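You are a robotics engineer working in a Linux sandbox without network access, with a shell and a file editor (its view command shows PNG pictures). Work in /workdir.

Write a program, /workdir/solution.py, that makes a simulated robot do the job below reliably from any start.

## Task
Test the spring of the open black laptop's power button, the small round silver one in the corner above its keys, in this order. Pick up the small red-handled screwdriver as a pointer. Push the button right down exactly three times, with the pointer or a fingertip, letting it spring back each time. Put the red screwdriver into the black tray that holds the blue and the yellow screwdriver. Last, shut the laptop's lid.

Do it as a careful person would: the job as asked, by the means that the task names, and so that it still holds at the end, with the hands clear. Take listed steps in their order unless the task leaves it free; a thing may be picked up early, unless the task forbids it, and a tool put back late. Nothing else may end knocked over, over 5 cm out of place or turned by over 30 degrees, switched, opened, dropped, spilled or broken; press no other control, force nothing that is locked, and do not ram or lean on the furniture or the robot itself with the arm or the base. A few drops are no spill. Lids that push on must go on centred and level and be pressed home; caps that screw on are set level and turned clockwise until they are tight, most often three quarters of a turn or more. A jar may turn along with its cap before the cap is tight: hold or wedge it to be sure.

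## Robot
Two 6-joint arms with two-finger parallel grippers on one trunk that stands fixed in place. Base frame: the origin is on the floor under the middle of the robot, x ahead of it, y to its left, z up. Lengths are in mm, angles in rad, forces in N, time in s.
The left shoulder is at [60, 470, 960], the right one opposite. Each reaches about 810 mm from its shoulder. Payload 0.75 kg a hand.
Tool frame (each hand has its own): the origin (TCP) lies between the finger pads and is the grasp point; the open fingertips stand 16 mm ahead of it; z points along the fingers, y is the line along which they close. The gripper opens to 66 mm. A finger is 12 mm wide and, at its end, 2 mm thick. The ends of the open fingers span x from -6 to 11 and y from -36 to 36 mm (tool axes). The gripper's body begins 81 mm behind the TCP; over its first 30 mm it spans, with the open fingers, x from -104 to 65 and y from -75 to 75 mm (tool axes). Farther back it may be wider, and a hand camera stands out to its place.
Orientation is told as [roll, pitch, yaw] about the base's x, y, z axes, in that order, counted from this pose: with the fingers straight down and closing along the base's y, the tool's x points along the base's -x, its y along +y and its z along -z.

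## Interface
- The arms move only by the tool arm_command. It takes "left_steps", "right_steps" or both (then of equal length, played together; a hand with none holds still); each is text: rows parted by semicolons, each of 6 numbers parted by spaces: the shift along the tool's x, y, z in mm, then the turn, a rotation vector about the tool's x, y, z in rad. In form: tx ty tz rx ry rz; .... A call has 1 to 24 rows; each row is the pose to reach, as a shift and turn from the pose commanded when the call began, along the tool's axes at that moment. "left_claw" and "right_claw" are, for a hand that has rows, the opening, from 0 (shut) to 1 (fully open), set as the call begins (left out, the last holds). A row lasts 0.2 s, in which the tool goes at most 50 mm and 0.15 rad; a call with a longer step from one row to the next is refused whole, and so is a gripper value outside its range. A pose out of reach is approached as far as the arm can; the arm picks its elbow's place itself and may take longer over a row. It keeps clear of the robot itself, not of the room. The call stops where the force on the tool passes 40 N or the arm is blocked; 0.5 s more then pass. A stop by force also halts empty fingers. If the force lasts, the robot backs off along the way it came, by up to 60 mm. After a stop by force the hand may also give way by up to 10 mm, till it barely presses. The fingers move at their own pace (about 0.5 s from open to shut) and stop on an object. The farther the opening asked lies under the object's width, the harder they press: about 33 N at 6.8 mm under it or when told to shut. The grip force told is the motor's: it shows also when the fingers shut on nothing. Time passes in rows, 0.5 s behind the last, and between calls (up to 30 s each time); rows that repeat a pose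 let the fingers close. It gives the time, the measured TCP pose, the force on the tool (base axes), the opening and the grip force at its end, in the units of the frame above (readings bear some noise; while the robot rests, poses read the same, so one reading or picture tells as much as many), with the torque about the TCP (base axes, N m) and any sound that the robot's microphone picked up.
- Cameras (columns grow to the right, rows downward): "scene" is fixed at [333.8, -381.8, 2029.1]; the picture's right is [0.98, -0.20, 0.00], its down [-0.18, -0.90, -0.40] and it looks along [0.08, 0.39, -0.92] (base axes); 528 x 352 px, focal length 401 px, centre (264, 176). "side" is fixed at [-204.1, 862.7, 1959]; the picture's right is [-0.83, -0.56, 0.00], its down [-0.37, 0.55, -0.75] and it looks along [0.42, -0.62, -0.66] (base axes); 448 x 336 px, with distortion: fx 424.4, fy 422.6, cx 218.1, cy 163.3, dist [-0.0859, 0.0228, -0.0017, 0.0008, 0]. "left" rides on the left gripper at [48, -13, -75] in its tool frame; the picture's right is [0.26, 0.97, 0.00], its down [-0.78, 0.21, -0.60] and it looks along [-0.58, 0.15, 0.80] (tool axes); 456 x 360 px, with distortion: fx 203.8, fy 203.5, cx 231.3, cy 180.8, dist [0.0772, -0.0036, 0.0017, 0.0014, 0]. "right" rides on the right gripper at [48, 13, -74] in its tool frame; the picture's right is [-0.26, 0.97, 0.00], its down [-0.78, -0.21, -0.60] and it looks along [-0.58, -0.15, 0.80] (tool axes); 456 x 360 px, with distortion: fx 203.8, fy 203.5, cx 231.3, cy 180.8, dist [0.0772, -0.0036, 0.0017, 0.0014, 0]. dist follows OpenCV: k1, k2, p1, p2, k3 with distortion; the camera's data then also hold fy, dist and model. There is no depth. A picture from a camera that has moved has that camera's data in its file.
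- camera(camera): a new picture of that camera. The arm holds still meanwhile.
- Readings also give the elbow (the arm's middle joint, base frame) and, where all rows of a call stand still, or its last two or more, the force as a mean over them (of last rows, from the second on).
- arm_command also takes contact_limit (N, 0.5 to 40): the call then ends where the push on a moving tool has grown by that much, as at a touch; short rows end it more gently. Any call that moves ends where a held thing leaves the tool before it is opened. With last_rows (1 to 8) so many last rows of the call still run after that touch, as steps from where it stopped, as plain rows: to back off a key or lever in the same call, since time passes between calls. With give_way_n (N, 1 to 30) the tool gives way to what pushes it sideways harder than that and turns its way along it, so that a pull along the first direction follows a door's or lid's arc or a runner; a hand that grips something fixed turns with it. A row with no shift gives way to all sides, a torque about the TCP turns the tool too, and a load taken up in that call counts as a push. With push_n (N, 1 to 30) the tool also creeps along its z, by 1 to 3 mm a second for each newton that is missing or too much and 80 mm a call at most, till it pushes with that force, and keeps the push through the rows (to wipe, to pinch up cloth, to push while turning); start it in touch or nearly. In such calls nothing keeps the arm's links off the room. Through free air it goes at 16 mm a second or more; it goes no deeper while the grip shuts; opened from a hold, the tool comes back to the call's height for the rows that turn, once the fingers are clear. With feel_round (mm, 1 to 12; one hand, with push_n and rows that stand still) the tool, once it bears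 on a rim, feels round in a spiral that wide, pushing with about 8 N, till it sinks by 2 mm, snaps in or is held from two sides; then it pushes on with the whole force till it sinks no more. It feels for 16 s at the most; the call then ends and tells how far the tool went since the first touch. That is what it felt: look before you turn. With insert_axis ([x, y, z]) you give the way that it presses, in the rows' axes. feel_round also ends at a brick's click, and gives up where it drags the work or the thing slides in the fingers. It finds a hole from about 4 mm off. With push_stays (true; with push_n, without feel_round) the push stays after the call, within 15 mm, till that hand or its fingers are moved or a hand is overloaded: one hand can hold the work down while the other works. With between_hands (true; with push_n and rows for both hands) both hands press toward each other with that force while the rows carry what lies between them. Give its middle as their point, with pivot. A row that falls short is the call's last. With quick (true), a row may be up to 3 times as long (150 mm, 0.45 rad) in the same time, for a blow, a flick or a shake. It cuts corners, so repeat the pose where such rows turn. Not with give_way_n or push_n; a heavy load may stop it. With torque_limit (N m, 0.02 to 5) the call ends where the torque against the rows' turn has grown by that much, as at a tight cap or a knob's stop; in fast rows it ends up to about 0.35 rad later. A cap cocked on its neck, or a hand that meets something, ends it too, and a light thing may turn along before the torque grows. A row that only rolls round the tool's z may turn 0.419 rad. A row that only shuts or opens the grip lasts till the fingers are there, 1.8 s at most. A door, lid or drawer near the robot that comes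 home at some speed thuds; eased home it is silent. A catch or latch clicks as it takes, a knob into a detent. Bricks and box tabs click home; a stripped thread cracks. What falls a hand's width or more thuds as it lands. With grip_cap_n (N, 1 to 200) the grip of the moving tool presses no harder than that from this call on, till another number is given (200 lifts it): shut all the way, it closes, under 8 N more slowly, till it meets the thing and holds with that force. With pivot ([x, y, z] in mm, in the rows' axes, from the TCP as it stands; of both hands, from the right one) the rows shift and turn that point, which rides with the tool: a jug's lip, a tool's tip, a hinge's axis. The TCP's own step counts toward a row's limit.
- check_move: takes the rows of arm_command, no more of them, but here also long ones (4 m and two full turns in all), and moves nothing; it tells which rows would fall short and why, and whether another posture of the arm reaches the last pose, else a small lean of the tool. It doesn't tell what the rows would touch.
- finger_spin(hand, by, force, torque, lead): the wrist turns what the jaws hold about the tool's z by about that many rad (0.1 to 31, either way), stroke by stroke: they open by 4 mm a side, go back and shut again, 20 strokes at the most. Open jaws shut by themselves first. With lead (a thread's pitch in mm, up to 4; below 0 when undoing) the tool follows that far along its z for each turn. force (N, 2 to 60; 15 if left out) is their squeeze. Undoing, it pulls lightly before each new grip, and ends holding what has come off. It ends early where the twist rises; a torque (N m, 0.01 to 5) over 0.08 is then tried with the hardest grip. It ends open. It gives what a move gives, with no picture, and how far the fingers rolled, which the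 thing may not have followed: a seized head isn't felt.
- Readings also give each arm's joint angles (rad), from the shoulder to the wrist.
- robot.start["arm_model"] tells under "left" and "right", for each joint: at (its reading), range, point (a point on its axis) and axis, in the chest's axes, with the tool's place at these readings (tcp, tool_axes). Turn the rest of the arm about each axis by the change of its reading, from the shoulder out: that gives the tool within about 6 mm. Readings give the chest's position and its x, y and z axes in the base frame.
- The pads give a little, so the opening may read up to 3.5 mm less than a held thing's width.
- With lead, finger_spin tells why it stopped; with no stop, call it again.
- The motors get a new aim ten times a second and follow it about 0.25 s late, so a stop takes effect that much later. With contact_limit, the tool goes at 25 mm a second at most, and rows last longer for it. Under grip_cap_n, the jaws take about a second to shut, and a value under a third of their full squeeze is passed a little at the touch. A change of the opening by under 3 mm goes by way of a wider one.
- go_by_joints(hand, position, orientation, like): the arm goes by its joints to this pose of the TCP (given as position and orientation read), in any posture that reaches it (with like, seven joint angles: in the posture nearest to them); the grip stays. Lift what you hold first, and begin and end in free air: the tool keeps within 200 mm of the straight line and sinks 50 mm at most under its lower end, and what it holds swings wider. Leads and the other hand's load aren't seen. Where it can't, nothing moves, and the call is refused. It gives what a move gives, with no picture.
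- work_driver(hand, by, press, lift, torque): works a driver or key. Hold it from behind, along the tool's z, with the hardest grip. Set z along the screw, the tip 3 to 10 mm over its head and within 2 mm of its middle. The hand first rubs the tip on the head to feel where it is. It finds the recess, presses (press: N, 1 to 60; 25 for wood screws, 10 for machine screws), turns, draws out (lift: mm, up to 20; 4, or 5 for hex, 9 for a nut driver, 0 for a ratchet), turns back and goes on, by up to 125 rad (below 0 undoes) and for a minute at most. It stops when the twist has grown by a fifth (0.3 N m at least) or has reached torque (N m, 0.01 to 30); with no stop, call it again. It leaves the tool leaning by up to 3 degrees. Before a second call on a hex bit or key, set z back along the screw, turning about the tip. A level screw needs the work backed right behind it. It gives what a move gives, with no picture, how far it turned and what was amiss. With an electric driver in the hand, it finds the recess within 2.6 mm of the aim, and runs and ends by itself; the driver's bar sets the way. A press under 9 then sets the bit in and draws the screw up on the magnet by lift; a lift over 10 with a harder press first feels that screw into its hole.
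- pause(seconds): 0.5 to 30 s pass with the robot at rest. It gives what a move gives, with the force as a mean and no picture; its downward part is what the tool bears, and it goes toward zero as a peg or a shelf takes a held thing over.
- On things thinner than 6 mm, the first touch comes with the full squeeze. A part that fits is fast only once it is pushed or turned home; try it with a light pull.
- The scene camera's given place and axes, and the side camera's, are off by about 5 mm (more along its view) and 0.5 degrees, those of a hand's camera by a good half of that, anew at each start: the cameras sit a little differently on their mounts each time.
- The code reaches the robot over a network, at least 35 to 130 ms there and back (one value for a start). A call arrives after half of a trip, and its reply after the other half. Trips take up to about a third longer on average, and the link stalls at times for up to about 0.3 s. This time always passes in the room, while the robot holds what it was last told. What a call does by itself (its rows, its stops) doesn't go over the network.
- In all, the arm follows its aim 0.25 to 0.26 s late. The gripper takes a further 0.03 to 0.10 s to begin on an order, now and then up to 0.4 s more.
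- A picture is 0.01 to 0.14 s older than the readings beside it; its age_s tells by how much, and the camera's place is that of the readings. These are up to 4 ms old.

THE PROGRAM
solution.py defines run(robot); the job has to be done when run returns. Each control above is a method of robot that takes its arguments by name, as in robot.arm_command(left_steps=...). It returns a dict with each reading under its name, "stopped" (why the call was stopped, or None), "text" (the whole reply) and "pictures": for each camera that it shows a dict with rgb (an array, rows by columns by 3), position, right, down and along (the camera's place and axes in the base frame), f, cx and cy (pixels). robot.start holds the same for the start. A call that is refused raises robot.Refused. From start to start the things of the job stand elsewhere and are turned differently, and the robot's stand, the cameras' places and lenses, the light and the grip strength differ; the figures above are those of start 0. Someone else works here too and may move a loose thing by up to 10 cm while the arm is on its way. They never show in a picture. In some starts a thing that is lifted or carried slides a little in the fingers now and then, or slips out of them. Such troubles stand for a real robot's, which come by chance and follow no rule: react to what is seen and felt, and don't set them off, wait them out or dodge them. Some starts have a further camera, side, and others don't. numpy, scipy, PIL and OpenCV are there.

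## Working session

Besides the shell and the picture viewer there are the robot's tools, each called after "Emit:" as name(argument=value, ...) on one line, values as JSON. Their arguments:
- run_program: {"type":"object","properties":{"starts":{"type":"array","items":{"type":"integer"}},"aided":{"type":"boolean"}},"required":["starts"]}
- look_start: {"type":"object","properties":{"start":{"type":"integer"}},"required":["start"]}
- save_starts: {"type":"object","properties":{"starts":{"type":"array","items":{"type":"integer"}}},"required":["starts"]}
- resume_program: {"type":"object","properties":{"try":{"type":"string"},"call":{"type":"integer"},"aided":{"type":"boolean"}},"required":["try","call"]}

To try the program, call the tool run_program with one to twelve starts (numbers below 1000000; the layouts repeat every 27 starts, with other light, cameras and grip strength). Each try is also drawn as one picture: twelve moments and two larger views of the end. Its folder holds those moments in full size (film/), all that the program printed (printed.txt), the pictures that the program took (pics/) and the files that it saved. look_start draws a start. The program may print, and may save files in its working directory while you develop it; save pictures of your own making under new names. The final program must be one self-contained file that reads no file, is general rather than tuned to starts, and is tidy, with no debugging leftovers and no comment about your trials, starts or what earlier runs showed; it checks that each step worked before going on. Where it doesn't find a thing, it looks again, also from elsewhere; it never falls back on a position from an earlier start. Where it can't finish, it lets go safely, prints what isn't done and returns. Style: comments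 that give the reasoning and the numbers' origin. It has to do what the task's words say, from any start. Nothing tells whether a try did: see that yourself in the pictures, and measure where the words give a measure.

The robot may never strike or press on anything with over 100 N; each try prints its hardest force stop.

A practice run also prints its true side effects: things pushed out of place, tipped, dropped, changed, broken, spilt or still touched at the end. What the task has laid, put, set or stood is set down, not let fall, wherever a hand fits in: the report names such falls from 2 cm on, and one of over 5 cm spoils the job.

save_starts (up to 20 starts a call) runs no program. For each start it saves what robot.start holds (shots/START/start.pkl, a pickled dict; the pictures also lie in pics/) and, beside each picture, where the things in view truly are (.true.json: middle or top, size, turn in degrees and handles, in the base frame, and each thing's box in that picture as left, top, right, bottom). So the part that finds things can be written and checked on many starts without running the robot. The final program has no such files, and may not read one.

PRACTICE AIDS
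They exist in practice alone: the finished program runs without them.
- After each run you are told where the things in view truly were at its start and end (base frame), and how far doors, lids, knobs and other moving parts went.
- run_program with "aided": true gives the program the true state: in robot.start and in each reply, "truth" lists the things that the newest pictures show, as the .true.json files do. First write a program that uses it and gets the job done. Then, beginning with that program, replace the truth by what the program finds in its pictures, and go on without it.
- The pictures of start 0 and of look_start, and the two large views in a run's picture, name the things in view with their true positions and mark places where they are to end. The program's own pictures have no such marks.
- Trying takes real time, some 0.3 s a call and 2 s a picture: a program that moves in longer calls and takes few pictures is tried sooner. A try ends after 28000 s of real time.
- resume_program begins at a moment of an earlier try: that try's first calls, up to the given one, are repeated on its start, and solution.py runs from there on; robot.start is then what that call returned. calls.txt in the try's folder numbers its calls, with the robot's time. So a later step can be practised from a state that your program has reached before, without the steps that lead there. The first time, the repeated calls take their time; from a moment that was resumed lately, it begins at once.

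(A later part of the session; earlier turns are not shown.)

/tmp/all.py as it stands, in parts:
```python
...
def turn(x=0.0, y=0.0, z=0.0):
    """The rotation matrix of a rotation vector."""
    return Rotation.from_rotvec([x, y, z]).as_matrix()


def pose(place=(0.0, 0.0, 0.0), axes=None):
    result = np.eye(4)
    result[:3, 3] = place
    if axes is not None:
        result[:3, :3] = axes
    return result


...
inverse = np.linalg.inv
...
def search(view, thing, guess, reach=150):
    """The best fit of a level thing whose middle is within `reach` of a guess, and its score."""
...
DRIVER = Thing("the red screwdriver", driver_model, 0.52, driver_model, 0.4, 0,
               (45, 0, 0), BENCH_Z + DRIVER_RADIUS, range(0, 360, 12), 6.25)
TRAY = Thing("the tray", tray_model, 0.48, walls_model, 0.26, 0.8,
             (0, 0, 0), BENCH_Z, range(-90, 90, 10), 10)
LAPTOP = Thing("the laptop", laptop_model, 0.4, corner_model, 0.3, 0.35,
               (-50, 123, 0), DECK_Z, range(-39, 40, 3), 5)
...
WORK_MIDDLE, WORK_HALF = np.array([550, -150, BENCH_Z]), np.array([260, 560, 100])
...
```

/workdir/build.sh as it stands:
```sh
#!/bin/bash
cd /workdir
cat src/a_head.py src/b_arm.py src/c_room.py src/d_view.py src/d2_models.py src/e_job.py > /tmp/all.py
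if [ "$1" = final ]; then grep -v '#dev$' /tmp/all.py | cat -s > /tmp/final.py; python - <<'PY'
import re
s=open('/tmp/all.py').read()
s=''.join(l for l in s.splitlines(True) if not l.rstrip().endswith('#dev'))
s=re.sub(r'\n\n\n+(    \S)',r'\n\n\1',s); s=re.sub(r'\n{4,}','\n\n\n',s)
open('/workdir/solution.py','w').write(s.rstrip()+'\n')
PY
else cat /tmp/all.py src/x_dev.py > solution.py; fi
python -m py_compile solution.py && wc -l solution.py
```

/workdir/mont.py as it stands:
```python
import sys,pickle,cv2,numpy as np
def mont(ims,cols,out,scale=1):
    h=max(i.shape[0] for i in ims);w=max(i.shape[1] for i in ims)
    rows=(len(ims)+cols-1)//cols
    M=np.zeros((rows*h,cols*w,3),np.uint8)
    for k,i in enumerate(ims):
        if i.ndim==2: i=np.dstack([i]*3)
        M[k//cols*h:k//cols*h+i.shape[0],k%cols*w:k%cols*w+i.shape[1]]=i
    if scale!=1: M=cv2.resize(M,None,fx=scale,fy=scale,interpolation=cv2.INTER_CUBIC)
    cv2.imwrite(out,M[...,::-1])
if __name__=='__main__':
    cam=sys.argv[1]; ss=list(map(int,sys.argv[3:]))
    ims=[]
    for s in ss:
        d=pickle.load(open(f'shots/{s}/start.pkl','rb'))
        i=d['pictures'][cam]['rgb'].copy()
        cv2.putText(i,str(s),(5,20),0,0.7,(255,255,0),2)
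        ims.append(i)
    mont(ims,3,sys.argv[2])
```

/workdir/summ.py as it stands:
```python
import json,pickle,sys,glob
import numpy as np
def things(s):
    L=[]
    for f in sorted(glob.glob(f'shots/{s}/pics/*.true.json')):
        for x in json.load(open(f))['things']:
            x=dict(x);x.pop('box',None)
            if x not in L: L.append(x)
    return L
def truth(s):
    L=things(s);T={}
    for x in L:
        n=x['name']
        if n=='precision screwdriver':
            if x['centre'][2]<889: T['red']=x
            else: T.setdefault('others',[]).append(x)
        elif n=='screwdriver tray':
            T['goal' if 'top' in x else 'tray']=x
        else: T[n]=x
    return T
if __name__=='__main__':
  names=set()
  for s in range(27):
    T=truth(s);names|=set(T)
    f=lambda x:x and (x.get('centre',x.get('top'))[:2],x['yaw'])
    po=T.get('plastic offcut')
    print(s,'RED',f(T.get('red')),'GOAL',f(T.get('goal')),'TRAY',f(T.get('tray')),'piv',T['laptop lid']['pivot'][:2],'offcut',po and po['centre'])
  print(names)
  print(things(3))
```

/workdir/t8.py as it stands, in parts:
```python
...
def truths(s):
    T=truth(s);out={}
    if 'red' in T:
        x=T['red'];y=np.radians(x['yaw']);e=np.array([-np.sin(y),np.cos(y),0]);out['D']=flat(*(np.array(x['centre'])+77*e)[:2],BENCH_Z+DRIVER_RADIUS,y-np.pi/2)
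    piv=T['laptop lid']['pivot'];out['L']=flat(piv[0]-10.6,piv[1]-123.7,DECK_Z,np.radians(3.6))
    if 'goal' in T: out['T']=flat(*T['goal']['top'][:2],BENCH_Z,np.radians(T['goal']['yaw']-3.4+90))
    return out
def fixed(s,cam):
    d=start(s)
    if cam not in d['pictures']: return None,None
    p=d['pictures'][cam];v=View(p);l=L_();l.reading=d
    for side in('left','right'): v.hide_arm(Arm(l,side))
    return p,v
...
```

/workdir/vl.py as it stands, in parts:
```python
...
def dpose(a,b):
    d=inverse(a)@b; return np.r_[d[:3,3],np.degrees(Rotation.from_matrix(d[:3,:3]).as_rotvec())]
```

```bash
cd /workdir; sed -n 340,667p src/e_job.py; cat src/x_dev.py
```

```text
        It may point either way, and lies as level and is held as upright as the reach allows.
        """
        arm, half, plans = self.right, DRIVER_LENGTH / 2, []
        for yaw, pitch, roll in itertools.product((0, 180), range(-20, 21, 4), range(-20, 21, 10)):
            a, b, c = np.radians([yaw, pitch, roll])
            lain = pose((0, 0, half * abs(np.sin(b))), turn(z=a) @ turn(y=b) @ turn(x=c))
            tool = place @ lain @ pose((-half, 0, 0)) @ inverse(self.held)
            if arm.reaches(tool) and arm.reaches(shifted(tool, 55 * UP)):
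                clear = self.clearance(shifted(tool, 6 * UP), NARROW_GAP)
                cost = 3 * abs(pitch) + abs(roll) + 3 * max(0, 12 - clear) + 10 * angle_between(tool, arm.tool)
                plans.append((cost, tool))
                plans[-1] += ((yaw, pitch, roll, clear),)  #dev
        if not plans:
            raise Trouble("the place for the red screwdriver is out of reach")
        note("   laying", min(plans, key=lambda plan: plan[0])[2])  #dev
        return min(plans, key=lambda plan: plan[0])[1]

    def lower(self, tool):
        """From just above this tool pose, lower the screwdriver till it bears."""
        arm = self.right
        arm.move(shifted(tool, 7 * UP), step=5)
        arm.touch_down(30)
        note("down", state(arm, tool))  #dev

    def put_back(self):
        """Lay the screwdriver down where it was picked up."""
        tool = self.plan_laying(self.driver @ pose((DRIVER_LENGTH / 2, 0, 0)))
        self.travel(self.right, shifted(tool, 55 * UP))
        self.lower(tool)
        self.let_go(NARROW_GAP)

    # -- the button -----------------------------------------------------------
    def plan_pointer(self, laptop, loyalty=0.0):
        """Tool axes, in the laptop's frame, for pressing with the screwdriver's cap.

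        The button lies 16 mm from the lid, so the hand comes in aslant from the front
        right. `loyalty` is the weight given to staying near the arm's present posture.
        """
        arm, plans = self.right, []
        for azimuth, dip, roll in itertools.product(range(40, 86, 3), range(25, 41, 3), range(-50, 1, 5)):
            axes = pointer_axes(*np.radians([azimuth, dip, roll]))
            tool = pointing(laptop[:3, :3] @ axes, self.held, apply(laptop, BUTTON_TOP * UP))
            vantage = backed(shifted(tool, 10 * UP), 110)
            joints = arm.solve(vantage)
            tools = vantage, shifted(tool, 15 * UP), shifted(tool, -15 * UP)
            if not all(arm.reaches(t, joints) for t in tools):
                continue
            room = self.pointer_room(tool, laptop)
            lean = np.degrees(np.arccos((tool @ self.held)[2, 0]))
            leeway = np.min([arm.leeway(t, joints)[3:] for t in tools], axis=0)
            # Room counts most. An upright pointer leaves the keys in sight, steep fingers
            # show the camera more of the deck, and the wrist needs leeway for corrections.
            cost = (2.5 * max(0, 10 - room) + 0.7 * max(0, 13 - room) + 0.25 * lean - 0.15 * dip
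                    + np.maximum(0, (0.4, 0.15, 0.3) - leeway) @ (15, 20, 15)
                    + loyalty * np.abs(joints - arm.joints).max())
            plans.append((cost, axes))
            plans[-1] += ((azimuth, dip, roll, room),)  #dev
        if not plans:
            raise Trouble("the button is out of reach")
        note("pointer", min(plans, key=lambda plan: plan[0])[2])  #dev
        return min(plans, key=lambda plan: plan[0])[1]

    def pointer_room(self, tool, laptop):
        """The clearance of all but the screwdriver's cap.

        The screwdriver truly lies midway between the fingers. Where it seems not to, the
        camera sits askew on its mount, and the hand is shifted by as much against what it sees.
        """
        hand = apply(tool, hand_outline(self.right.gap) + self.held[1, 3] * Y_AXIS)
        shaft = apply(tool @ self.held, driver_outline(25))
        return min(laptop_distance(hand, laptop), tray_distance(hand, self.tray),
                   laptop_distance(shaft, laptop) - 5)

    def press(self, height):
        """One stroke on the button from `height` mm above it. Whether it clicked.

        The button gives way at about 1 N, and from 3 N on the screwdriver begins to swing in
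        the fingers. A stroke that ends near 1 N leaves the button hovering, and it may click
        twice. So the stroke runs on without a halt to 3.5 N, of which friction takes up to 1.5.
        """
        arm, before = self.right, self.link.clicks
        arm.stroke(arm.held_up() - height - 3.5 / arm.stiffness, step=8)
        note("   stroke", arm.tool[:3, 3], arm.held_up() * arm.stiffness, self.link.clicks)  #dev
        for _ in range(2):
            # No click and little push: the button lies lower than it seemed to.
            if self.link.clicks == before and arm.held_up() * arm.stiffness < 2.2:
                arm.stroke(arm.held_up() - 4 / arm.stiffness, step=8)
                note("   stroke", arm.tool[:3, 3], arm.held_up() * arm.stiffness, self.link.clicks)  #dev
        return self.link.clicks > before

    def work_button(self):
        """Bring the cap over the button and press till the count is full, or it is lost from sight."""
        arm, seen = self.right, self.laptop
        axes = self.plan_pointer(seen)
        # The cap aims a little short of the button's middle, away from the lid.
        aim = np.array([-0.5, -0.7])

        def plan(distance):
            # Right over the button the hand only shifts, it no longer turns.
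            attitude = seen[:3, :3] @ axes if distance else arm.tool[:3, :3]
            # From 10 mm up, the button shows midway between the cap and the picture's edge.
            target = apply(seen, (*aim, BUTTON_TOP + 10))
            return backed(pointing(attitude, self.held, target), distance), None

        def see(view, distance):
            nonlocal seen
            laptop = self.locate(view, LAPTOP, seen, 3 + 0.08 * distance)
            if laptop is not None:
                seen, self.laptop = laptop, levelled(laptop)
                note("   cap", cap(arm.tool))  #dev
            return laptop is not None

        def cap(tool):
            return apply(inverse(seen), cap_lowest(tool @ self.held))

        def landing():
            """Where the cap bears on the deck: the camera is surer of its bearing than its distance."""
            eye, point = apply(inverse(seen) @ arm.tool, CAMERA), cap(arm.tool)
            return eye + (point - eye) * (eye[2] - BUTTON_TOP / 2) / (eye[2] - point[2])

        if not self.home_in([(110, 30)], plan, see):
            return
        axes = self.plan_pointer(seen, loyalty=3.0)
        stages = [(90, 15), (50, 9), (20, 5), (0, 2.5)]
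        for _ in range(PRESSES + 2):
            if self.presses >= PRESSES or not self.home_in(stages, plan, see):
                return
            stages, above = stages[-1:], arm.tool
            height = cap(above)[2] - BUTTON_TOP
            if self.pointer_room(shifted(above, -height * UP), seen) < 2:
                raise Setback("the pointer has no room beside the lid")
            before = self.link.clicks
            try:
                if not self.press(height) and see(self.look(), 0):
                    aim = np.clip(cap(above) - landing(), -7, 7)[:2]
                    note("missed", landing(), aim)  #dev
                note("pressed", self.link.clicks, cap(arm.tool))  #dev
                # Left slowly, the button chatters and is pressed again.
                arm.lift(12, step=60)
                note("lifted", self.link.clicks, cap(arm.tool))  #dev
            finally:
                self.presses += self.link.clicks - before

    def test_button(self):
        for _ in range(4):
            self.laptop = self.find(LAPTOP, self.laptop)
            self.work_button()
            self.draw_back(self.right, 100)
            if self.presses >= PRESSES:
                return
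        raise Trouble("the button does not click")

    # -- the tray -------------------------------------------------------------
    def inspect_tray(self):
        """A picture of the whole tray from the empty right hand, and the tray's frame in it."""
        for _ in range(3):
            view = self.look_at(apply(self.tray, TRAY.middle))
            tray, score = search(view, TRAY, self.tray)
            note("inspect", score, tray[:3, 3])  #dev
            keep("inspect", found=tray, score=score)  #dev
            # Where the tray is known to stand, a poorer fit will do.
            if score > 0.8 * TRAY.enough:
                self.tray = flat(*tray[:2, 3], BENCH_Z, heading(tray))
                return view, tray
            self.tray = self.find(TRAY, self.tray)
        raise Trouble("the hand's camera does not show the tray")

    def see_tray(self, view, distance):
        tray = self.locate(view, TRAY, self.tray, 4 + 0.08 * distance)
        if tray is not None:
            self.tray = levelled(tray, (0, 0, TRAY_HEIGHT / 2))
        return tray is not None

    def inside(self, driver, tray):
        """Whether a screwdriver lies between a tray's walls, with neither end up on the rim."""
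        ends = apply(inverse(tray) @ driver, driver_outline()[[0, -1]])
        note("inside", ends[0], ends[1])  #dev
        return bool(np.all(np.abs(ends[:, :2]) < TRAY_HALF + 3) and np.all(ends[:, 2] < TRAY_HEIGHT - 4))

    def stow(self):
        """Lay the screwdriver into the tray's free lane. Whether it is then seen to lie there."""
        arm = self.right

        def plan(height):
            place = self.tray @ pose((0, self.lane, TRAY_FLOOR + DRIVER_RADIUS))
            return shifted(self.plan_laying(place), height * UP), None

        for _ in range(4):
            # At 55 mm the screwdriver is still above the rim; it has 12 mm to spare at each end.
            if self.home_in(((100, 20), (55, 5), (20, 5)), plan, self.see_tray):
                self.lower(plan(0)[0])
                self.see_tray(self.look(), 0)
                if self.inside(arm.tool @ self.held, self.tray):
                    break
            self.draw_back(arm)
            self.tray = self.find(TRAY, self.tray)
        else:
            raise Trouble("the red screwdriver does not go into the tray")
        self.driver = levelled(arm.tool @ self.held, DRIVER.middle)
        in_tray = inverse(self.tray) @ self.driver
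        self.let_go(NARROW_GAP)
        view, tray = self.inspect_tray()
        driver, score = refine(view, DRIVER.detail, tray @ in_tray, (8, 12, 2, 0.01, 1, 5), pivot=DRIVER.middle)
        note("stowed", score)  #dev
        keep("stowed", found=driver, score=score, tray=tray)  #dev
        return score > DRIVER.plain and self.inside(driver, tray)

    # -- the lid --------------------------------------------------------------
    def hook(self, angle, overlap=40):
        """The left hand's pose for pushing the lid at this angle (degrees) by its left edge.

        The laptop is light and may overhang the bench. So the fingers pull near the lid's
        top, where it takes the least force, and end between the hinge and the laptop's
        middle, where pressing cannot tip it.
        """
        radius = np.interp(angle, (10, 55), (80, 185))
        dip = np.radians(np.interp(angle, (10, 80), (50, 25)))
        lid = lid_frame(self.laptop, np.radians(angle))
        tip = apply(lid, (-radius, DECK_Y[1] - overlap, LID_BACK + 4))
        return backed(pose(tip, self.laptop[:3, :3] @ pointer_axes(-np.pi / 2, dip, 0)), FINGERTIP)

    def see_keys(self):
        """Whether the fixed cameras show the laptop's keys. If so, its frame is renewed."""
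        laptop = self.sight(LAPTOP, self.overviews(), self.laptop)
        if laptop is not None:
            self.laptop, self.lid_angle = laptop, LID_OPEN
        return laptop is not None

    def shut_lid(self):
        """Push the lid down from behind. Whether it then feels and looks shut."""
        arm = self.left
        for _ in range(3):
            beside = self.hook(104, -50)
            self.travel(arm, beside, gap=0)
            # The fixed cameras differ by up to 25 mm; beyond that, the laptop has been moved.
            if not self.see_keys() or np.linalg.norm((self.hook(104, -50) - beside)[:3, 3]) < 25:
                break
        arm.move(self.hook(104))
        note("behind", state(arm, self.hook(104)))  #dev
        # The last degrees go slowly, to ease the lid home.
        angles = np.r_[np.arange(103, 16, -1.0), np.arange(16, -9, -0.35)]
        arm.follow([arm.solve(self.hook(angle)) for angle in angles], touching=True)
        bears = arm.touch_down(25, firm=13, step=3)
        note("closed", bears, state(arm, self.hook(0)))  #dev
        down = bears and abs(arm.tool[2, 3] - self.hook(0)[2, 3]) < 14
        self.draw_back(arm, 120)
        self.lid_angle = 0 if down else LID_OPEN
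        self.park(arm)
        self.shut = not self.see_keys() and down
        return self.shut

    # -- all of it ------------------------------------------------------------
    def persist(self, arm, step, tries, complaint):
        """Repeat a step till it succeeds, drawing its hand back after any setback."""
        for _ in range(tries):
            try:
                if step():
                    return
            except Setback as setback:
                note("SETBACK", setback, arm.holding, arm.tool[:3, 3])  #dev
                complaint = str(setback)
                self.draw_back(arm)
        raise Trouble(complaint)

    def survey(self):
        self.laptop = self.find(LAPTOP, self.laptop)
        self.tray = self.find(TRAY, self.tray)
        self.lane = free_lane(*self.inspect_tray())
        return True

    def use_driver(self):
        """From a fresh grip on the screwdriver, do whatever is left to do with it."""
        if self.right.holding:
            self.put_back()
        self.pick_up()
        if self.presses < PRESSES:
            self.test_button()
        self.stowed = self.stow()
        return self.stowed

    def make_way(self):
        """Find the laptop once more, and take the right hand out of its lid's way."""
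        self.park(self.right)
        if not self.see_keys():
            self.laptop = self.find(LAPTOP, self.laptop)
            self.park(self.right)
        return True

    def run(self):
        self.persist(self.right, self.survey, 3, "the bench cannot be surveyed")
        self.persist(self.right, self.use_driver, 8, "the red screwdriver does not stay in the tray")
        self.persist(self.right, self.make_way, 3, "the right hand cannot make way")
        self.persist(self.left, self.shut_lid, 3, "the lid does not shut")

    def withdraw(self, refused):
        """Lay down what is held and take both hands away, as far as that can be done."""
        mishaps = contextlib.suppress(Trouble, refused)
        for arm in (self.right, self.left):
            with mishaps:
                self.draw_back(arm)
            with mishaps:
                if arm.holding:
                    self.put_back()
            with mishaps:
                self.park(arm)

    def report(self):
        undone = [what for what, done in (
            (f"{PRESSES} presses of the button ({self.presses} were heard)", self.presses == PRESSES),
            ("the red screwdriver into the tray", self.stowed),
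            ("shutting the lid", self.shut)) if not done]
        print("Not done: " + "; ".join(undone) if undone else "All done.")


def run(robot):
    robot = Spy(robot)  #dev
    job = Job(robot)
    robot.job = job  #dev
    try:
        job.run()
    except (Trouble, robot.Refused) as trouble:
        print("Stopped:", trouble)
        job.withdraw(robot.Refused)
    except Exception:  #dev
        traceback.print_exc(file=__import__("sys").stdout)  #dev
    job.report()
    pickle.dump(LOG, open("log.pkl", "wb"))  #dev


import pickle, traceback
np.set_printoptions(precision=1, suppress=True, linewidth=200)
LOG = []
def fmt(v):
    if isinstance(v, (float, np.floating)): return "%.2f" % v
    if isinstance(v, tuple): return "(" + " ".join(map(fmt, v)) + ")"
    return str(v)
def note(*a):
    with open("notes.txt", "a") as f: print("[%d]" % (len(LOG) - 1), *map(fmt, a), file=f)
def keep(tag, **data):
    LOG[-1][2].setdefault("kept", []).append((tag, data))
def state(arm, goal):
    r = arm.link.reading
    return "t=%.0f at %s err %s ang %.1f qerr %s bias %s F %s gap %.1f" % (r["clock"], arm.tool[:3, 3], arm.tool[:3, 3] - goal[:3, 3], np.degrees(angle_between(arm.tool, goal)),
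        np.round(1000 * wrap(arm.joints - arm.solve(goal))).astype(int), np.round(1000 * arm.bias).astype(int), r[arm.side + "_force"], arm.gap)
class Spy:
    def __init__(s, robot):
        s.robot, s.start, s.Refused = robot, robot.start, robot.Refused
        LOG.append(("start", {}, dict(robot.start)))
    def __getattr__(s, name):
        def call(**kw):
            j = s.__dict__.get("job")
            if j: LOG[-1][2]["snap"] = dict({k: getattr(j, k) for k in ("laptop", "tray", "driver", "held", "lane", "presses", "lid_angle")},
                arms={a.side: (a.aim.copy(), a.bias.copy(), a.holding) for a in (j.left, j.right)})
            o = getattr(s.robot, name)(**kw)
            LOG.append((name, kw, dict(o)))
            extra = [l for l in o["text"].splitlines() if l.startswith("heard") or "reach" in l]
            if o.get("stopped") or extra: note("   !!", o.get("stopped"), extra)
            return o
        return call
```

```bash
cd /workdir; ./build.sh; ls runs/025_start76 runs/025_start76/pics; cat runs/025_start76/notes.txt runs/025_start76/printed.txt; cat sm.sh vl.py lv.py
```

```text
1488 solution.py
runs/025_start76:
calls.txt
film
film.png
log.pkl
notes.txt
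pics
printed.txt
solution.py

runs/025_start76/pics:
000_left.json
000_left.png
000_right.json
000_right.png
000_scene.json
000_scene.png
000_side.json
000_side.png
001_scene.json
001_scene.png
002_scene.json
002_scene.png
005_right.json
005_right.png
006_scene.json
006_scene.png
010_right.json
010_right.png
011_scene.json
011_scene.png
015_right.json
015_right.png
016_scene.json
016_scene.png
019_right.json
019_right.png
020_scene.json
020_scene.png
[1] sight the laptop 0.52 [426.8 -71.9 904.9] 3.95
[2] sight the tray 0.43 [ 379.6 -256.8  879.3] 7.56
[2] look_at [ 470. -250.  880.] 300 75 0
[2] travel right 2 -155.47 [ 442.7 -359.7 1075.8]
[5] sight the tray 0.40 [ 378.5 -255.7  879.3] 7.85
[5] sight the tray 0.38 [ 764.2 -180.6  856.8] 13.02
[5] look_at [450.  50. 880.] 300 45 -25
[5] travel right 3 -30.90 [ 345.1 -101.  1011.6]
[9] sight the tray 0.44 [ 379.2 -255.6  879.6] 7.48
[9] sight the tray 0.40 [ 654.1 -160.5  861.6] 3.45
[9] look_at [ 500. -500.  880.] 300 75 0
[9] travel right 3 -30.99 [ 418.5 -578.4 1075.8]
[13] sight the tray 0.42 [ 379.2 -255.8  879.7] 7.72
[13] sight the tray 0.24 [ 761.8 -629.2  912.4] -7.07
[13] look_at [ 650. -300.  880.] 300 75 0
[13] travel right 2 -164.99 [ 600.2 -401.5 1075.8]
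[16] sight the tray 0.42 [ 379.5 -256.8  879.5] 7.22
[16] sight the tray 0.30 [ 734.2 -303.2  883.2] -43.56
[19] travel right 2 -200.37 [ 310.1 -470.1 1110. ]
[22] travel left 2 -177.63 [ 310.1  469.9 1110. ]
Stopped: the tray is nowhere to be seen
Not done: 3 presses of the button (0 were heard); the red screwdriver into the tray; shutting the lid
#!/bin/bash
# short account of runs: sm.sh '025*'
cd /workdir; export OMP_NUM_THREADS=1 OPENBLAS_NUM_THREADS=1
for r in runs/$1; do echo -n "${r#runs/} side:$(ls $r/pics | grep -c side) "; grep -E "missed|SETBACK|wide|fetch|search|reach|pointer \(|grip False|21.00 [0-9.-]*\)|look_at|heard: [^c]|click, " $r/notes.txt | sed -E 's/ +/ /g; s/the red screwdriver has //' | awk '/look_at/{n++; if(n<=2) next} /pointer/{p=$0; next} {printf "%s; ", substr($0,1,70)} END{print p}'; done
python - "$1" <<'P'
import sys,glob,re,numpy as np
for tag in ('held','locate the laptop','locate the red screwdriver','locate the tray','stowed','inspect','sight the laptop','sight the tray','sight the red screwdriver'):
    v=[]
    for f in glob.glob(f'/workdir/runs/{sys.argv[1]}/notes.txt'):
        v+=[(float(m),f.split('/')[-2][9:]) for m in re.findall(r'\] +'+tag+r' (-?[\d.]+)',open(f).read())]
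    v.sort(); 
    if tag=='sight the laptop': print('  shut max',[x for x in v if x[0]<.3][-1:],end=''); v=[x for x in v if x[0]>=.3]
    print('  '+tag,len(v),' '.join('%.2f@%s'%x for x in v[:4]))
P
import glob,pickle,sys,time
def src(*names): return ''.join(open(f'/workdir/src/{f}.py').read() for f in names)
exec(src('a_head','b_arm','c_room','d_view','d2_models'))
def note(*a): pass
from mont import mont
np.set_printoptions(precision=2,suppress=True,linewidth=200)
def load(run): return pickle.load(open(glob.glob(f'/workdir/runs/{run}/log.pkl')[0],'rb'))
def items(pattern,tags):
    for f in sorted(glob.glob(f'/workdir/runs/{pattern}/log.pkl')):
        L=pickle.load(open(f,'rb'));name=f.split('/')[-2].replace('_start',':')
        for k,(n,kw,o) in enumerate(L):
            for t,d in o.get('kept',[]):
                if t in tags: yield f'{name}:{k}',t,d,list(o['pictures'].values())[0],o
def bright(p,g=.65): return np.ascontiguousarray((255*(p['rgb']/255.)**g).astype(np.uint8))
def label(i,t): cv2.putText(i,t,(4,16),0,.5,(0,0,0),3);cv2.putText(i,t,(4,16),0,.5,(0,255,0),1);return i
def overlay(p,v,model,frame,sc=2,box=None,g=.65,grain=1,mid=True,im=None):
    if im is None:
        im=bright(p,g); im[v.hidden>0]//=2
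        im=cv2.resize(im,None,fx=sc,fy=sc,interpolation=cv2.INTER_CUBIC)
    c=Cues(v,model,frame,grain)
    for w,m,k,hi,lo,_ in c.pairs:
        near=np.linalg.norm(hi-lo,axis=1).mean()<2.2*c.step*np.linalg.norm(hi-c.eye,axis=1).mean() and mid
        for pts,col in ([((hi+lo)/2,(0,255,0))] if near else [(hi,(255,0,255)),(lo,(0,200,255))]):
            u,w_=v.pixels(frame[None],pts)
            for a,b in zip(u[0],w_[0]):
                if a!=-99: cv2.circle(im,(int(((a+.5)*sc-.5)*8),int(((b+.5)*sc-.5)*8)),8,col,-1,cv2.LINE_AA,3)
    if box is not None: im=np.ascontiguousarray(im[int(box[1]*sc):int(box[3]*sc),int(box[0]*sc):int(box[2]*sc)])
    return im
def dpose(a,b):
    d=inverse(a)@b; return np.r_[d[:3,3],np.degrees(Rotation.from_matrix(d[:3,:3]).as_rotvec())]
import pickle,sys,cv2,numpy as np
from mont import mont
def load(run):
    import glob
    return pickle.load(open(glob.glob(f'/workdir/runs/{run}*/log.pkl')[0],'rb'))
if __name__=='__main__':
    L=load(sys.argv[1]); cols=int(sys.argv[2]); sc=float(sys.argv[3]); ks=list(map(int,sys.argv[4:]))
    ims=[]
    for k,(n,kw,o) in enumerate(L):
        if k==0 or (ks and k not in ks): continue
        for p in o['pictures'].values():
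            i=cv2.resize(p['rgb'],None,fx=sc,fy=sc,interpolation=cv2.INTER_CUBIC)
            i=(255*(i/255.)**0.75).astype(np.uint8)
            cv2.putText(i,str(k),(5,20),0,0.7,(0,255,0),2); ims.append(i)
    mont(ims,cols,'/workdir/v/z.png')
```

```bash
cd /workdir; export OMP_NUM_THREADS=1 OPENBLAS_NUM_THREADS=1; python lv.py 025_start76 2 1.6 2 5 6 10 ; cat runs/025_start76/calls.txt | head -30
```

```text
1 0.1 s camera
2 7.6 s camera
3 16.5 s arm_command
4 16.6 s camera
5 16.6 s camera
6 34.0 s arm_command
7 34.9 s arm_command
8 35.0 s camera
9 35.1 s camera
10 53.2 s arm_command
11 54.8 s arm_command
12 54.8 s camera
13 55.0 s camera
14 67.2 s arm_command
15 67.3 s camera
16 67.3 s camera
17 81.7 s arm_command
18 82.8 s arm_command
19 84.8 s arm_command
20 88.2 s arm_command
21 89.5 s arm_command
22 91.1 s arm_command
23 93.1 s arm_command
```

View /workdir/runs/025_start76/film.png

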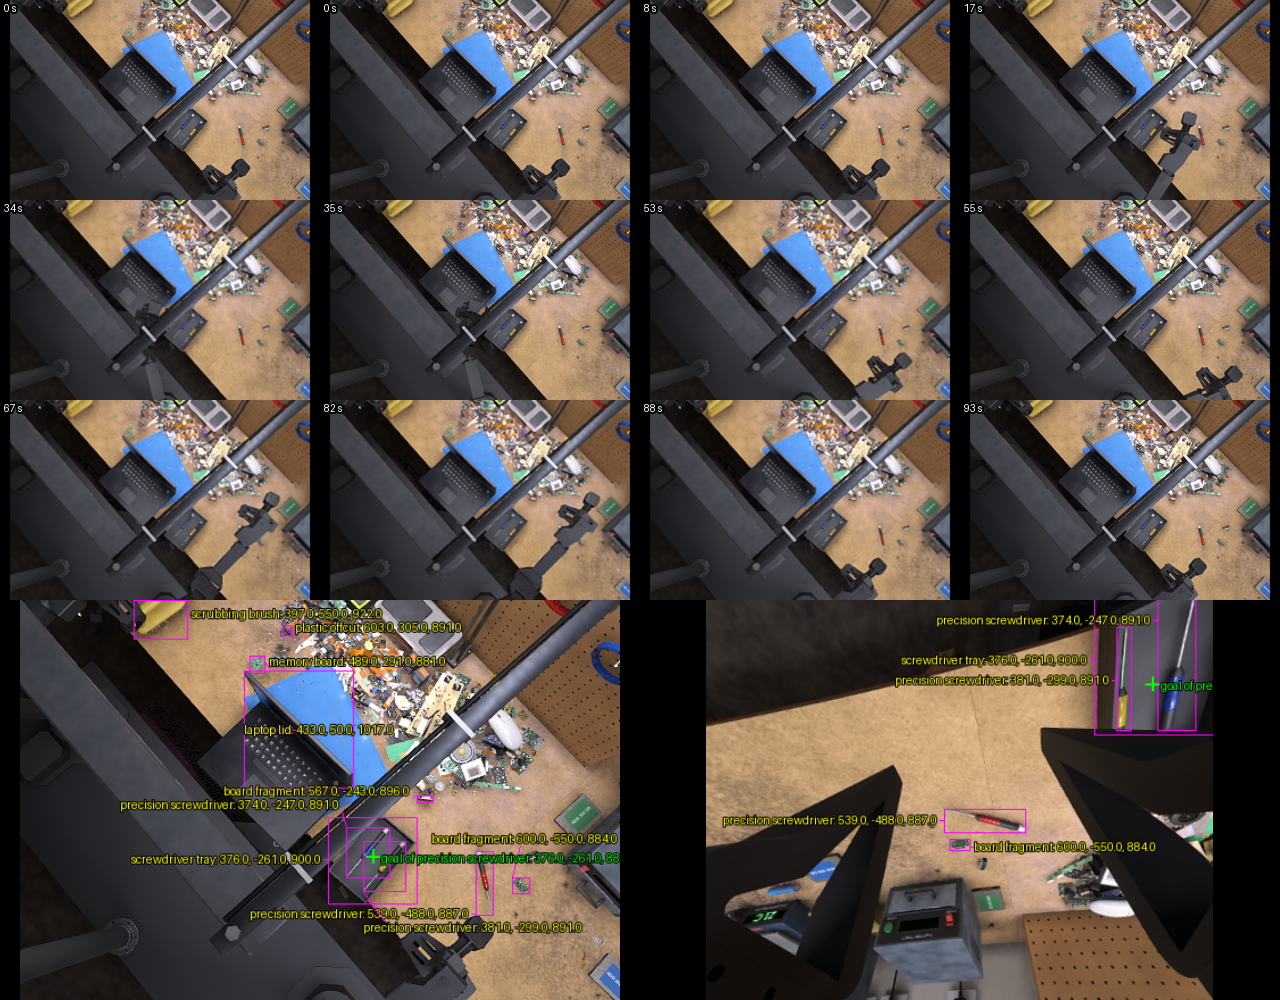

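```bash
cd /workdir; export OMP_NUM_THREADS=1 OPENBLAS_NUM_THREADS=1; python lv.py 025_start76 2 1.6 2 4 8 12
```

```text
(no output)
```

View /workdir/v/z.png

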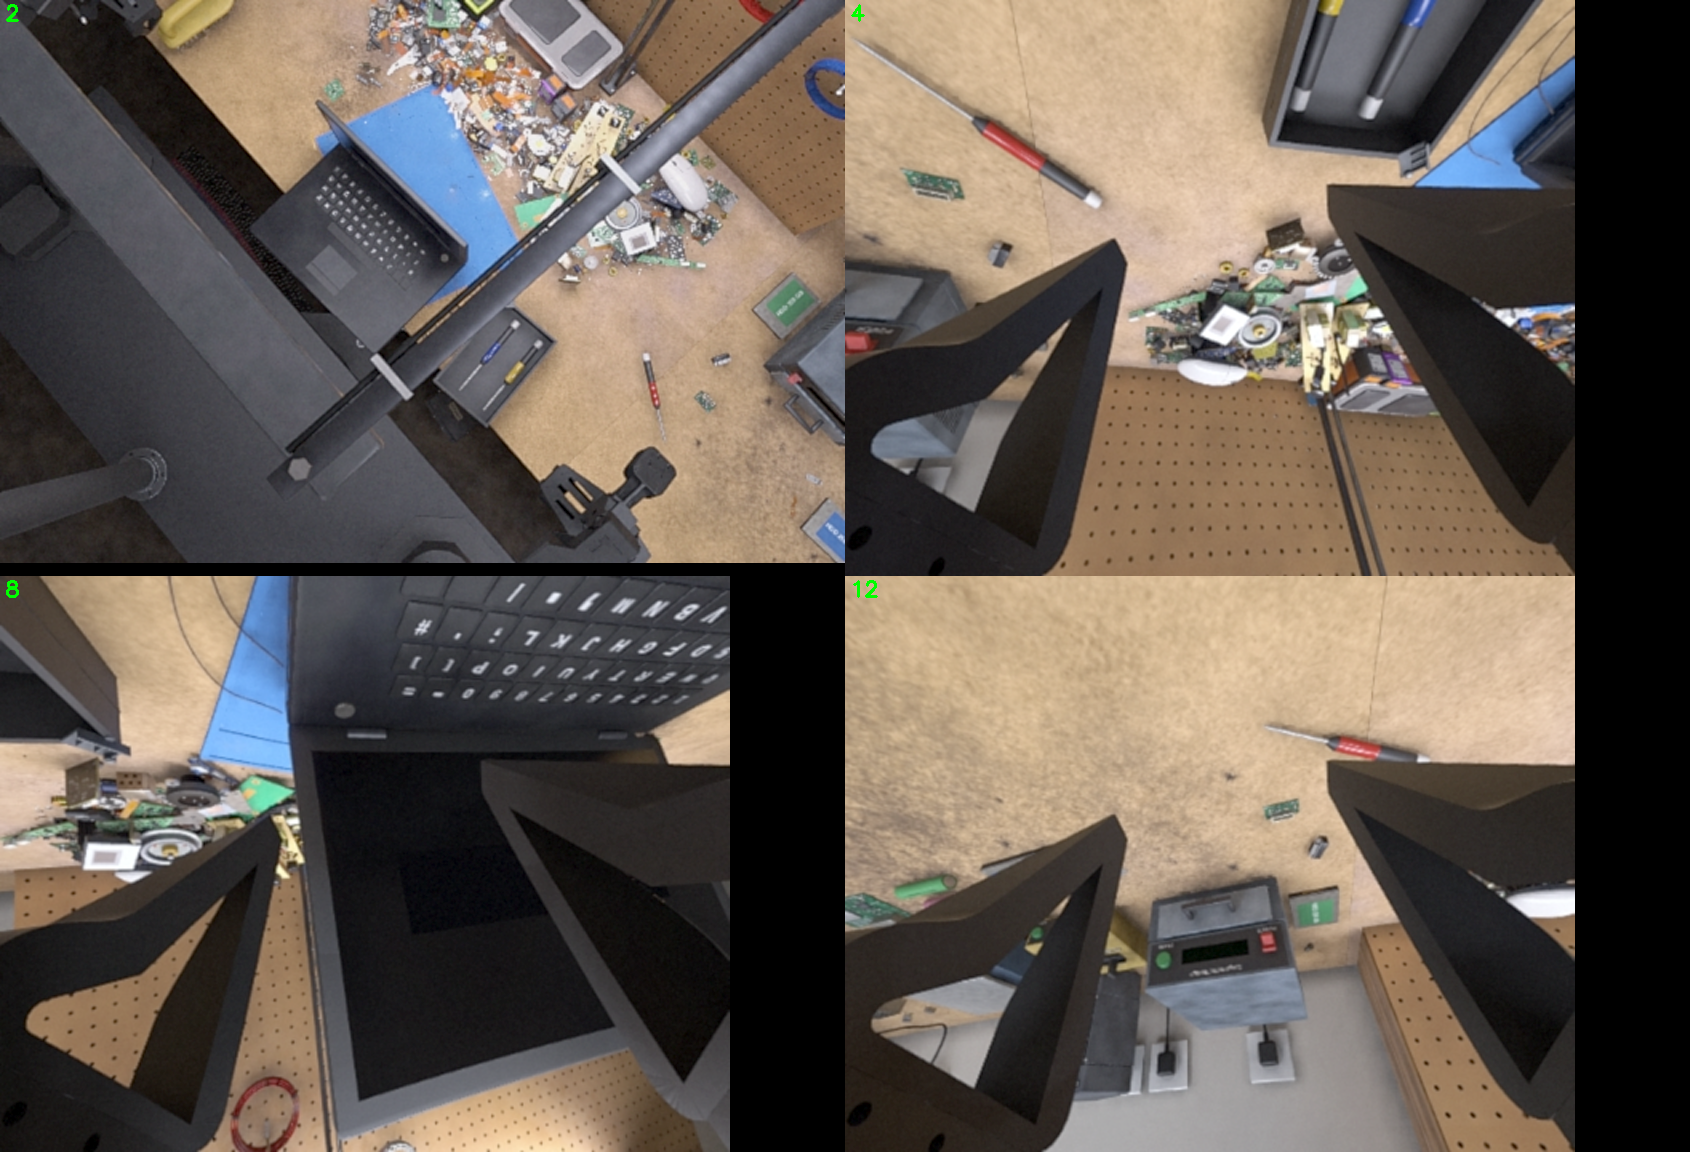

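Emit:
save_starts(starts=[200,201,202,203,204,205,206,207,208,209,210,211,212,213,214,215,216,217,218,219])

```text
shots/200: start.pkl, pics/000_scene.true.json, pics/000_right.true.json, pics/000_left.true.json, pics/000_side.true.json
shots/201: start.pkl, pics/000_scene.true.json, pics/000_right.true.json, pics/000_left.true.json, pics/000_side.true.json
shots/202: start.pkl, pics/000_scene.true.json, pics/000_right.true.json, pics/000_left.true.json, pics/000_side.true.json
shots/203: start.pkl, pics/000_scene.true.json, pics/000_right.true.json, pics/000_left.true.json, pics/000_side.true.json
shots/204: start.pkl, pics/000_scene.true.json, pics/000_right.true.json, pics/000_left.true.json, pics/000_side.true.json
shots/205: start.pkl, pics/000_scene.true.json, pics/000_right.true.json, pics/000_left.true.json, pics/000_side.true.json
shots/206: start.pkl, pics/000_scene.true.json, pics/000_right.true.json, pics/000_left.true.json, pics/000_side.true.json
shots/207: start.pkl, pics/000_scene.true.json, pics/000_right.true.json, pics/000_left.true.json, pics/000_side.true.json
shots/208: start.pkl, pics/000_scene.true.json, pics/000_right.true.json, pics/000_left.true.json, pics/000_side.true.json
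shots/209: start.pkl, pics/000_scene.true.json, pics/000_right.true.json, pics/000_left.true.json, pics/000_side.true.json
shots/210: start.pkl, pics/000_scene.true.json, pics/000_right.true.json, pics/000_left.true.json, pics/000_side.true.json
shots/211: start.pkl, pics/000_scene.true.json, pics/000_right.true.json, pics/000_left.true.json, pics/000_side.true.json
shots/212: start.pkl, pics/000_scene.true.json, pics/000_right.true.json, pics/000_left.true.json, pics/000_side.true.json
shots/213: start.pkl, pics/000_scene.true.json, pics/000_right.true.json, pics/000_left.true.json, pics/000_side.true.json
shots/214: start.pkl, pics/000_scene.true.json, pics/000_right.true.json, pics/000_left.true.json, pics/000_side.true.json
shots/215: start.pkl, pics/000_scene.true.json, pics/000_right.true.json, pics/000_left.true.json, pics/000_side.true.json
shots/216: start.pkl, pics/000_scene.true.json, pics/000_right.true.json, pics/000_left.true.json, pics/000_side.true.json
shots/217: start.pkl, pics/000_scene.true.json, pics/000_right.true.json, pics/000_left.true.json, pics/000_side.true.json
shots/218: start.pkl, pics/000_scene.true.json, pics/000_right.true.json, pics/000_left.true.json, pics/000_side.true.json
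shots/219: start.pkl, pics/000_scene.true.json, pics/000_right.true.json, pics/000_left.true.json, pics/000_side.true.json
```

Emit:
save_starts(starts=[220,221,222,223,224,225,226,227,228,229,230,231,232,233,234,235,236,237,238,239])

```text
shots/220: start.pkl, pics/000_scene.true.json, pics/000_right.true.json, pics/000_left.true.json, pics/000_side.true.json
shots/221: start.pkl, pics/000_scene.true.json, pics/000_right.true.json, pics/000_left.true.json, pics/000_side.true.json
shots/222: start.pkl, pics/000_scene.true.json, pics/000_right.true.json, pics/000_left.true.json, pics/000_side.true.json
shots/223: start.pkl, pics/000_scene.true.json, pics/000_right.true.json, pics/000_left.true.json, pics/000_side.true.json
shots/224: start.pkl, pics/000_scene.true.json, pics/000_right.true.json, pics/000_left.true.json, pics/000_side.true.json
shots/225: start.pkl, pics/000_scene.true.json, pics/000_right.true.json, pics/000_left.true.json, pics/000_side.true.json
shots/226: start.pkl, pics/000_scene.true.json, pics/000_right.true.json, pics/000_left.true.json, pics/000_side.true.json
shots/227: start.pkl, pics/000_scene.true.json, pics/000_right.true.json, pics/000_left.true.json, pics/000_side.true.json
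shots/228: start.pkl, pics/000_scene.true.json, pics/000_right.true.json, pics/000_left.true.json, pics/000_side.true.json
shots/229: start.pkl, pics/000_scene.true.json, pics/000_right.true.json, pics/000_left.true.json, pics/000_side.true.json
shots/230: start.pkl, pics/000_scene.true.json, pics/000_right.true.json, pics/000_left.true.json, pics/000_side.true.json
shots/231: start.pkl, pics/000_scene.true.json, pics/000_right.true.json, pics/000_left.true.json, pics/000_side.true.json
shots/232: start.pkl, pics/000_scene.true.json, pics/000_right.true.json, pics/000_left.true.json, pics/000_side.true.json
shots/233: start.pkl, pics/000_scene.true.json, pics/000_right.true.json, pics/000_left.true.json, pics/000_side.true.json
shots/234: start.pkl, pics/000_scene.true.json, pics/000_right.true.json, pics/000_left.true.json, pics/000_side.true.json
shots/235: start.pkl, pics/000_scene.true.json, pics/000_right.true.json, pics/000_left.true.json, pics/000_side.true.json
shots/236: start.pkl, pics/000_scene.true.json, pics/000_right.true.json, pics/000_left.true.json, pics/000_side.true.json
shots/237: start.pkl, pics/000_scene.true.json, pics/000_right.true.json, pics/000_left.true.json, pics/000_side.true.json
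shots/238: start.pkl, pics/000_scene.true.json, pics/000_right.true.json, pics/000_left.true.json, pics/000_side.true.json
shots/239: start.pkl, pics/000_scene.true.json, pics/000_right.true.json, pics/000_left.true.json, pics/000_side.true.json
```

```bash
cd /workdir; cat t8.py | head -60; cat geo.py | head -40; cat t19.py | head -30
```

```text
from vl import *
from summ import truth
from geo import start
import vl
class L_: pass
def truths(s):
    T=truth(s);out={}
    if 'red' in T:
        x=T['red'];y=np.radians(x['yaw']);e=np.array([-np.sin(y),np.cos(y),0]);out['D']=flat(*(np.array(x['centre'])+77*e)[:2],BENCH_Z+DRIVER_RADIUS,y-np.pi/2)
    piv=T['laptop lid']['pivot'];out['L']=flat(piv[0]-10.6,piv[1]-123.7,DECK_Z,np.radians(3.6))
    if 'goal' in T: out['T']=flat(*T['goal']['top'][:2],BENCH_Z,np.radians(T['goal']['yaw']-3.4+90))
    return out
def fixed(s,cam):
    d=start(s)
    if cam not in d['pictures']: return None,None
    p=d['pictures'][cam];v=View(p);l=L_();l.reading=d
    for side in('left','right'): v.hide_arm(Arm(l,side))
    return p,v
if __name__=='__main__':
  key=sys.argv[1];thing=dict(D=DRIVER,T=TRAY,L=LAPTOP)[key];ims=[]
  for s in eval(sys.argv[2]):
    line=''
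    for cam in('scene','side'):
        p,v=fixed(s,cam)
        if p is None: continue
        t0=time.time();f,sc=search(v,thing,WORK_AREA);t=time.time()-t0;g=truths(s).get(key)
        if g is None or f is None: line+=f' {cam} {sc:.2f} no truth';continue
        if key=='T' and (inverse(g)@f)[0,0]<0: f=f@pose(axes=turn(z=np.pi))
        e=dpose(g,f);bad=np.linalg.norm(e[:2])>25 or abs(e[5])>8
        line+=f" | {cam} {sc:.2f} {'BAD' if bad else '   '} {e[[0,1,2,5]].round().astype(int)} {Cues(v,thing.model,f,1).parts(f[None])[:,0] if bad or len(sys.argv)>3 else ''}"
        if bad: ims.append(label(overlay(p,v,thing.model,f,1.2),f'{s} {cam}'))
    print(s,line,'%.1fs'%t,flush=True)
  if ims: mont(ims[:12],3,f'v/{key}.png')
import numpy as np,cv2,pickle
def K(p): return np.array([[p['f'],0,p['cx']],[0,p.get('fy',p['f']),p['cy']],[0,0,1.]])
def D(p): return np.array(p.get('dist',[0,0,0,0,0]),float)
def Rc(p): return np.array([p['right'],p['down'],p['along']],float).T
def ray(p,uv):
    n=cv2.undistortPoints(np.array(uv,float).reshape(-1,1,2),K(p),D(p)).reshape(-1,2)
    d=np.c_[n,np.ones(len(n))]@Rc(p).T
    return d/np.linalg.norm(d,axis=1)[:,None]
def tri(obs):
    A=np.zeros((3,3));b=np.zeros(3)
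    for p,uv in obs:
        d=ray(p,uv)[0];M=np.eye(3)-np.outer(d,d);A+=M;b+=M@np.array(p['position'])
    return np.linalg.solve(A,b)
def plane(p,uv,z):
    d=ray(p,uv);o=np.array(p['position'])
    return o+d*((z-o[2])/d[:,2])[:,None]
def start(s): return pickle.load(open(f'/workdir/shots/{s}/start.pkl','rb'))
from vl import *
exec(src('e_job'))
def keep(*a,**k): pass
from t8 import truths
from geo import start
class R_: pass
def job(s):
    r=R_(); r.start=start(s); j=Job(r); T=truths(s); j.laptop,j.tray,j.driver=T['L'],T.get('T'),T.get('D'); return j
if __name__=='__main__':
  def note(*a):
    global last; last=a
  seen=set()
  for s in range(27):
    j=job(s)
    if j.tray is None: continue
    key=tuple(np.round(np.r_[j.laptop[:2,3],j.tray[:2,3]]))
    if key in seen: continue
    seen.add(key); j.link.reading['right_finger_gap']=12; line=''
    for sw in (0,7):
        j.held=pose((35,0,9-.6*sw),turn(y=np.radians(sw))@np.diag([-1.,1,-1]))
        t0=time.time(); axes=j.plan_pointer(j.laptop)
        tool=pointing(j.laptop[:3,:3]@axes,j.held,apply(j.laptop,BUTTON_TOP*UP))
        q0,q1=j.right.solve(tool),j.right.solve(backed(shifted(tool,10*UP),110))
        line+=' | %s lean %.0f q5 %.2f %.2f q6 %.2f %.2f'%(np.round(last[1]).astype(int),np.degrees(np.arccos((tool@j.held)[2,0])),q0[4],q1[4],q0[5],q1[5])
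    print(s,np.array(key).astype(int),line)
```

```bash
cd /workdir; export OMP_NUM_THREADS=1 OPENBLAS_NUM_THREADS=1
cat > t23.py <<'E'
from t8 import *
import sys
cam=sys.argv[1]
res={}
for s in eval(sys.argv[2]):
    p,v=fixed(s,cam); T=truths(s); line=''
    for key,thing in (('L',LAPTOP),('T',TRAY),('D',DRIVER)):
        t0=time.time(); f,sc=search(v,thing,pose(WORK_MIDDLE-thing.middle),550); g=T.get(key,truths(s%27).get(key))
        if key=='T' and (inverse(g)@f)[0,0]<0: f=f@pose(axes=turn(z=np.pi))
        e=dpose(g,f);bad=np.linalg.norm(e[:2])>28 or abs(e[5])>10
        line+=f" | {key} {sc:.2f}{'*' if sc<thing.enough else ' '}{'BAD' if bad else '   '} {e[[0,1,5]].round().astype(int)}"
        res[s,key]=(f,sc,bad)
    print(s,s%27,line,flush=True)
pickle.dump(res,open(f'/workdir/v/t23_{cam}.pkl','wb'))
E
timeout 570 python t23.py scene 'range(200,240)'
```

```text
200 11  | L 0.56     [1 1 0] | T 0.67     [0 0 0] | D 0.71     [-1  0  0]
201 12  | L 0.55     [ 3 -3  0] | T 0.72     [ 5 -4  0] | D 0.67     [4 5 0]
202 13  | L 0.53     [ 0 -3 -1] | T 0.61     [ 4  3 -1] | D 0.67     [ 4 -4 -1]
203 14  | L 0.52     [ 4  0 -1] | T 0.65     [-1 -3  0] | D 0.69     [-4  3  0]
204 15  | L 0.57     [-1  3  0] | T 0.67     [2 7 1] | D 0.68     [ 1 -8  0]
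205 16  | L 0.53     [ 5 -4  0] | T 0.65     [ 5 -4  1] | D 0.66     [-9 -4  0]
206 17  | L 0.53     [5 9 0] | T 0.60     [-5 -7  1] | D 0.67     [-12   7   2]
207 18  | L 0.54     [-4  1  0] | T 0.67     [ 7 -2  1] | D 0.71     [ 2 -4 -1]
208 19  | L 0.59     [-5 -6  0] | T 0.68     [-3 -5  0] | D 0.69     [3 7 1]
209 20  | L 0.41     [ -6 -19  -1] | T 0.61     [ -7 -12   0] | D 0.71     [-1 15 -1]
210 21  | L 0.55     [-7  8  0] | T 0.54     [-2  5  1] | D 0.67     [-5 10  1]
211 22  | L 0.52     [ 4 20  0] | T 0.61     [12 21  0] | D 0.67     [-21  -8  -1]
212 23  | L 0.38*    [-7  2  0] | T 0.50     [ 7 -1  2] | D 0.69     [0 9 0]
213 24  | L 0.52     [1 1 1] | T 0.66     [-2  2  1] | D 0.68     [-4  5  0]
214 25  | L 0.56     [7 3 0] | T 0.68     [8 7 0] | D 0.69     [ 5  9 -1]
215 26  | L 0.54     [5 8 1] | T 0.49     [8 7 0] | D 0.70     [ 5 -7 -1]
216 0  | L 0.48     [7 0 0] | T 0.68     [-6 -2  1] | D 0.69     [-4 -8  0]
217 1  | L 0.47     [ -6 -24   0] | T 0.66     [-5 -9  0] | D 0.70     [-14  -2   0]
218 2  | L 0.46     [ 5 -1  0] | T 0.61     [-3 -4  0] | D 0.67     [ 6 -2  1]
219 3  | L 0.54     [  4 -16   0] | T 0.65     [ 1 16  0] | D 0.69     [19  0  0]
220 4  | L 0.45     [-12  -5   0] | T 0.63     [-11  -3   1] | D 0.65     [ -7 -11   0]
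221 5  | L 0.53     [  6 -12   0] | T 0.60     [  7 -11   0] | D 0.63     [  6 -13   0]
222 6  | L 0.60     [-6 21  1] | T 0.66     [-9 14  1] | D 0.72     [ -7 -16   2]
223 7  | L 0.43     [-9  0  0] | T 0.61     [-10  -1   0] | D 0.70     [ 7 -9  0]
224 8  | L 0.54     [6 1 0] | T 0.65     [8 3 0] | D 0.69     [-8  0  0]
225 9  | L 0.51     [ 7 -5  0] | T 0.67     [ 9 -5  1] | D 0.67     [-14   2   0]
226 10  | L 0.60     [-1  2  0] | T 0.47*    [  1 -21   4] | D 0.69     [-2  0  0]
227 11  | L 0.49 BAD [-6 28  0] | T 0.66     [-7 11  1] | D 0.69     [-5 12  0]
228 12  | L 0.60     [ 2 -1  0] | T 0.73     [ 3 -3  0] | D 0.69     [5 4 0]
```

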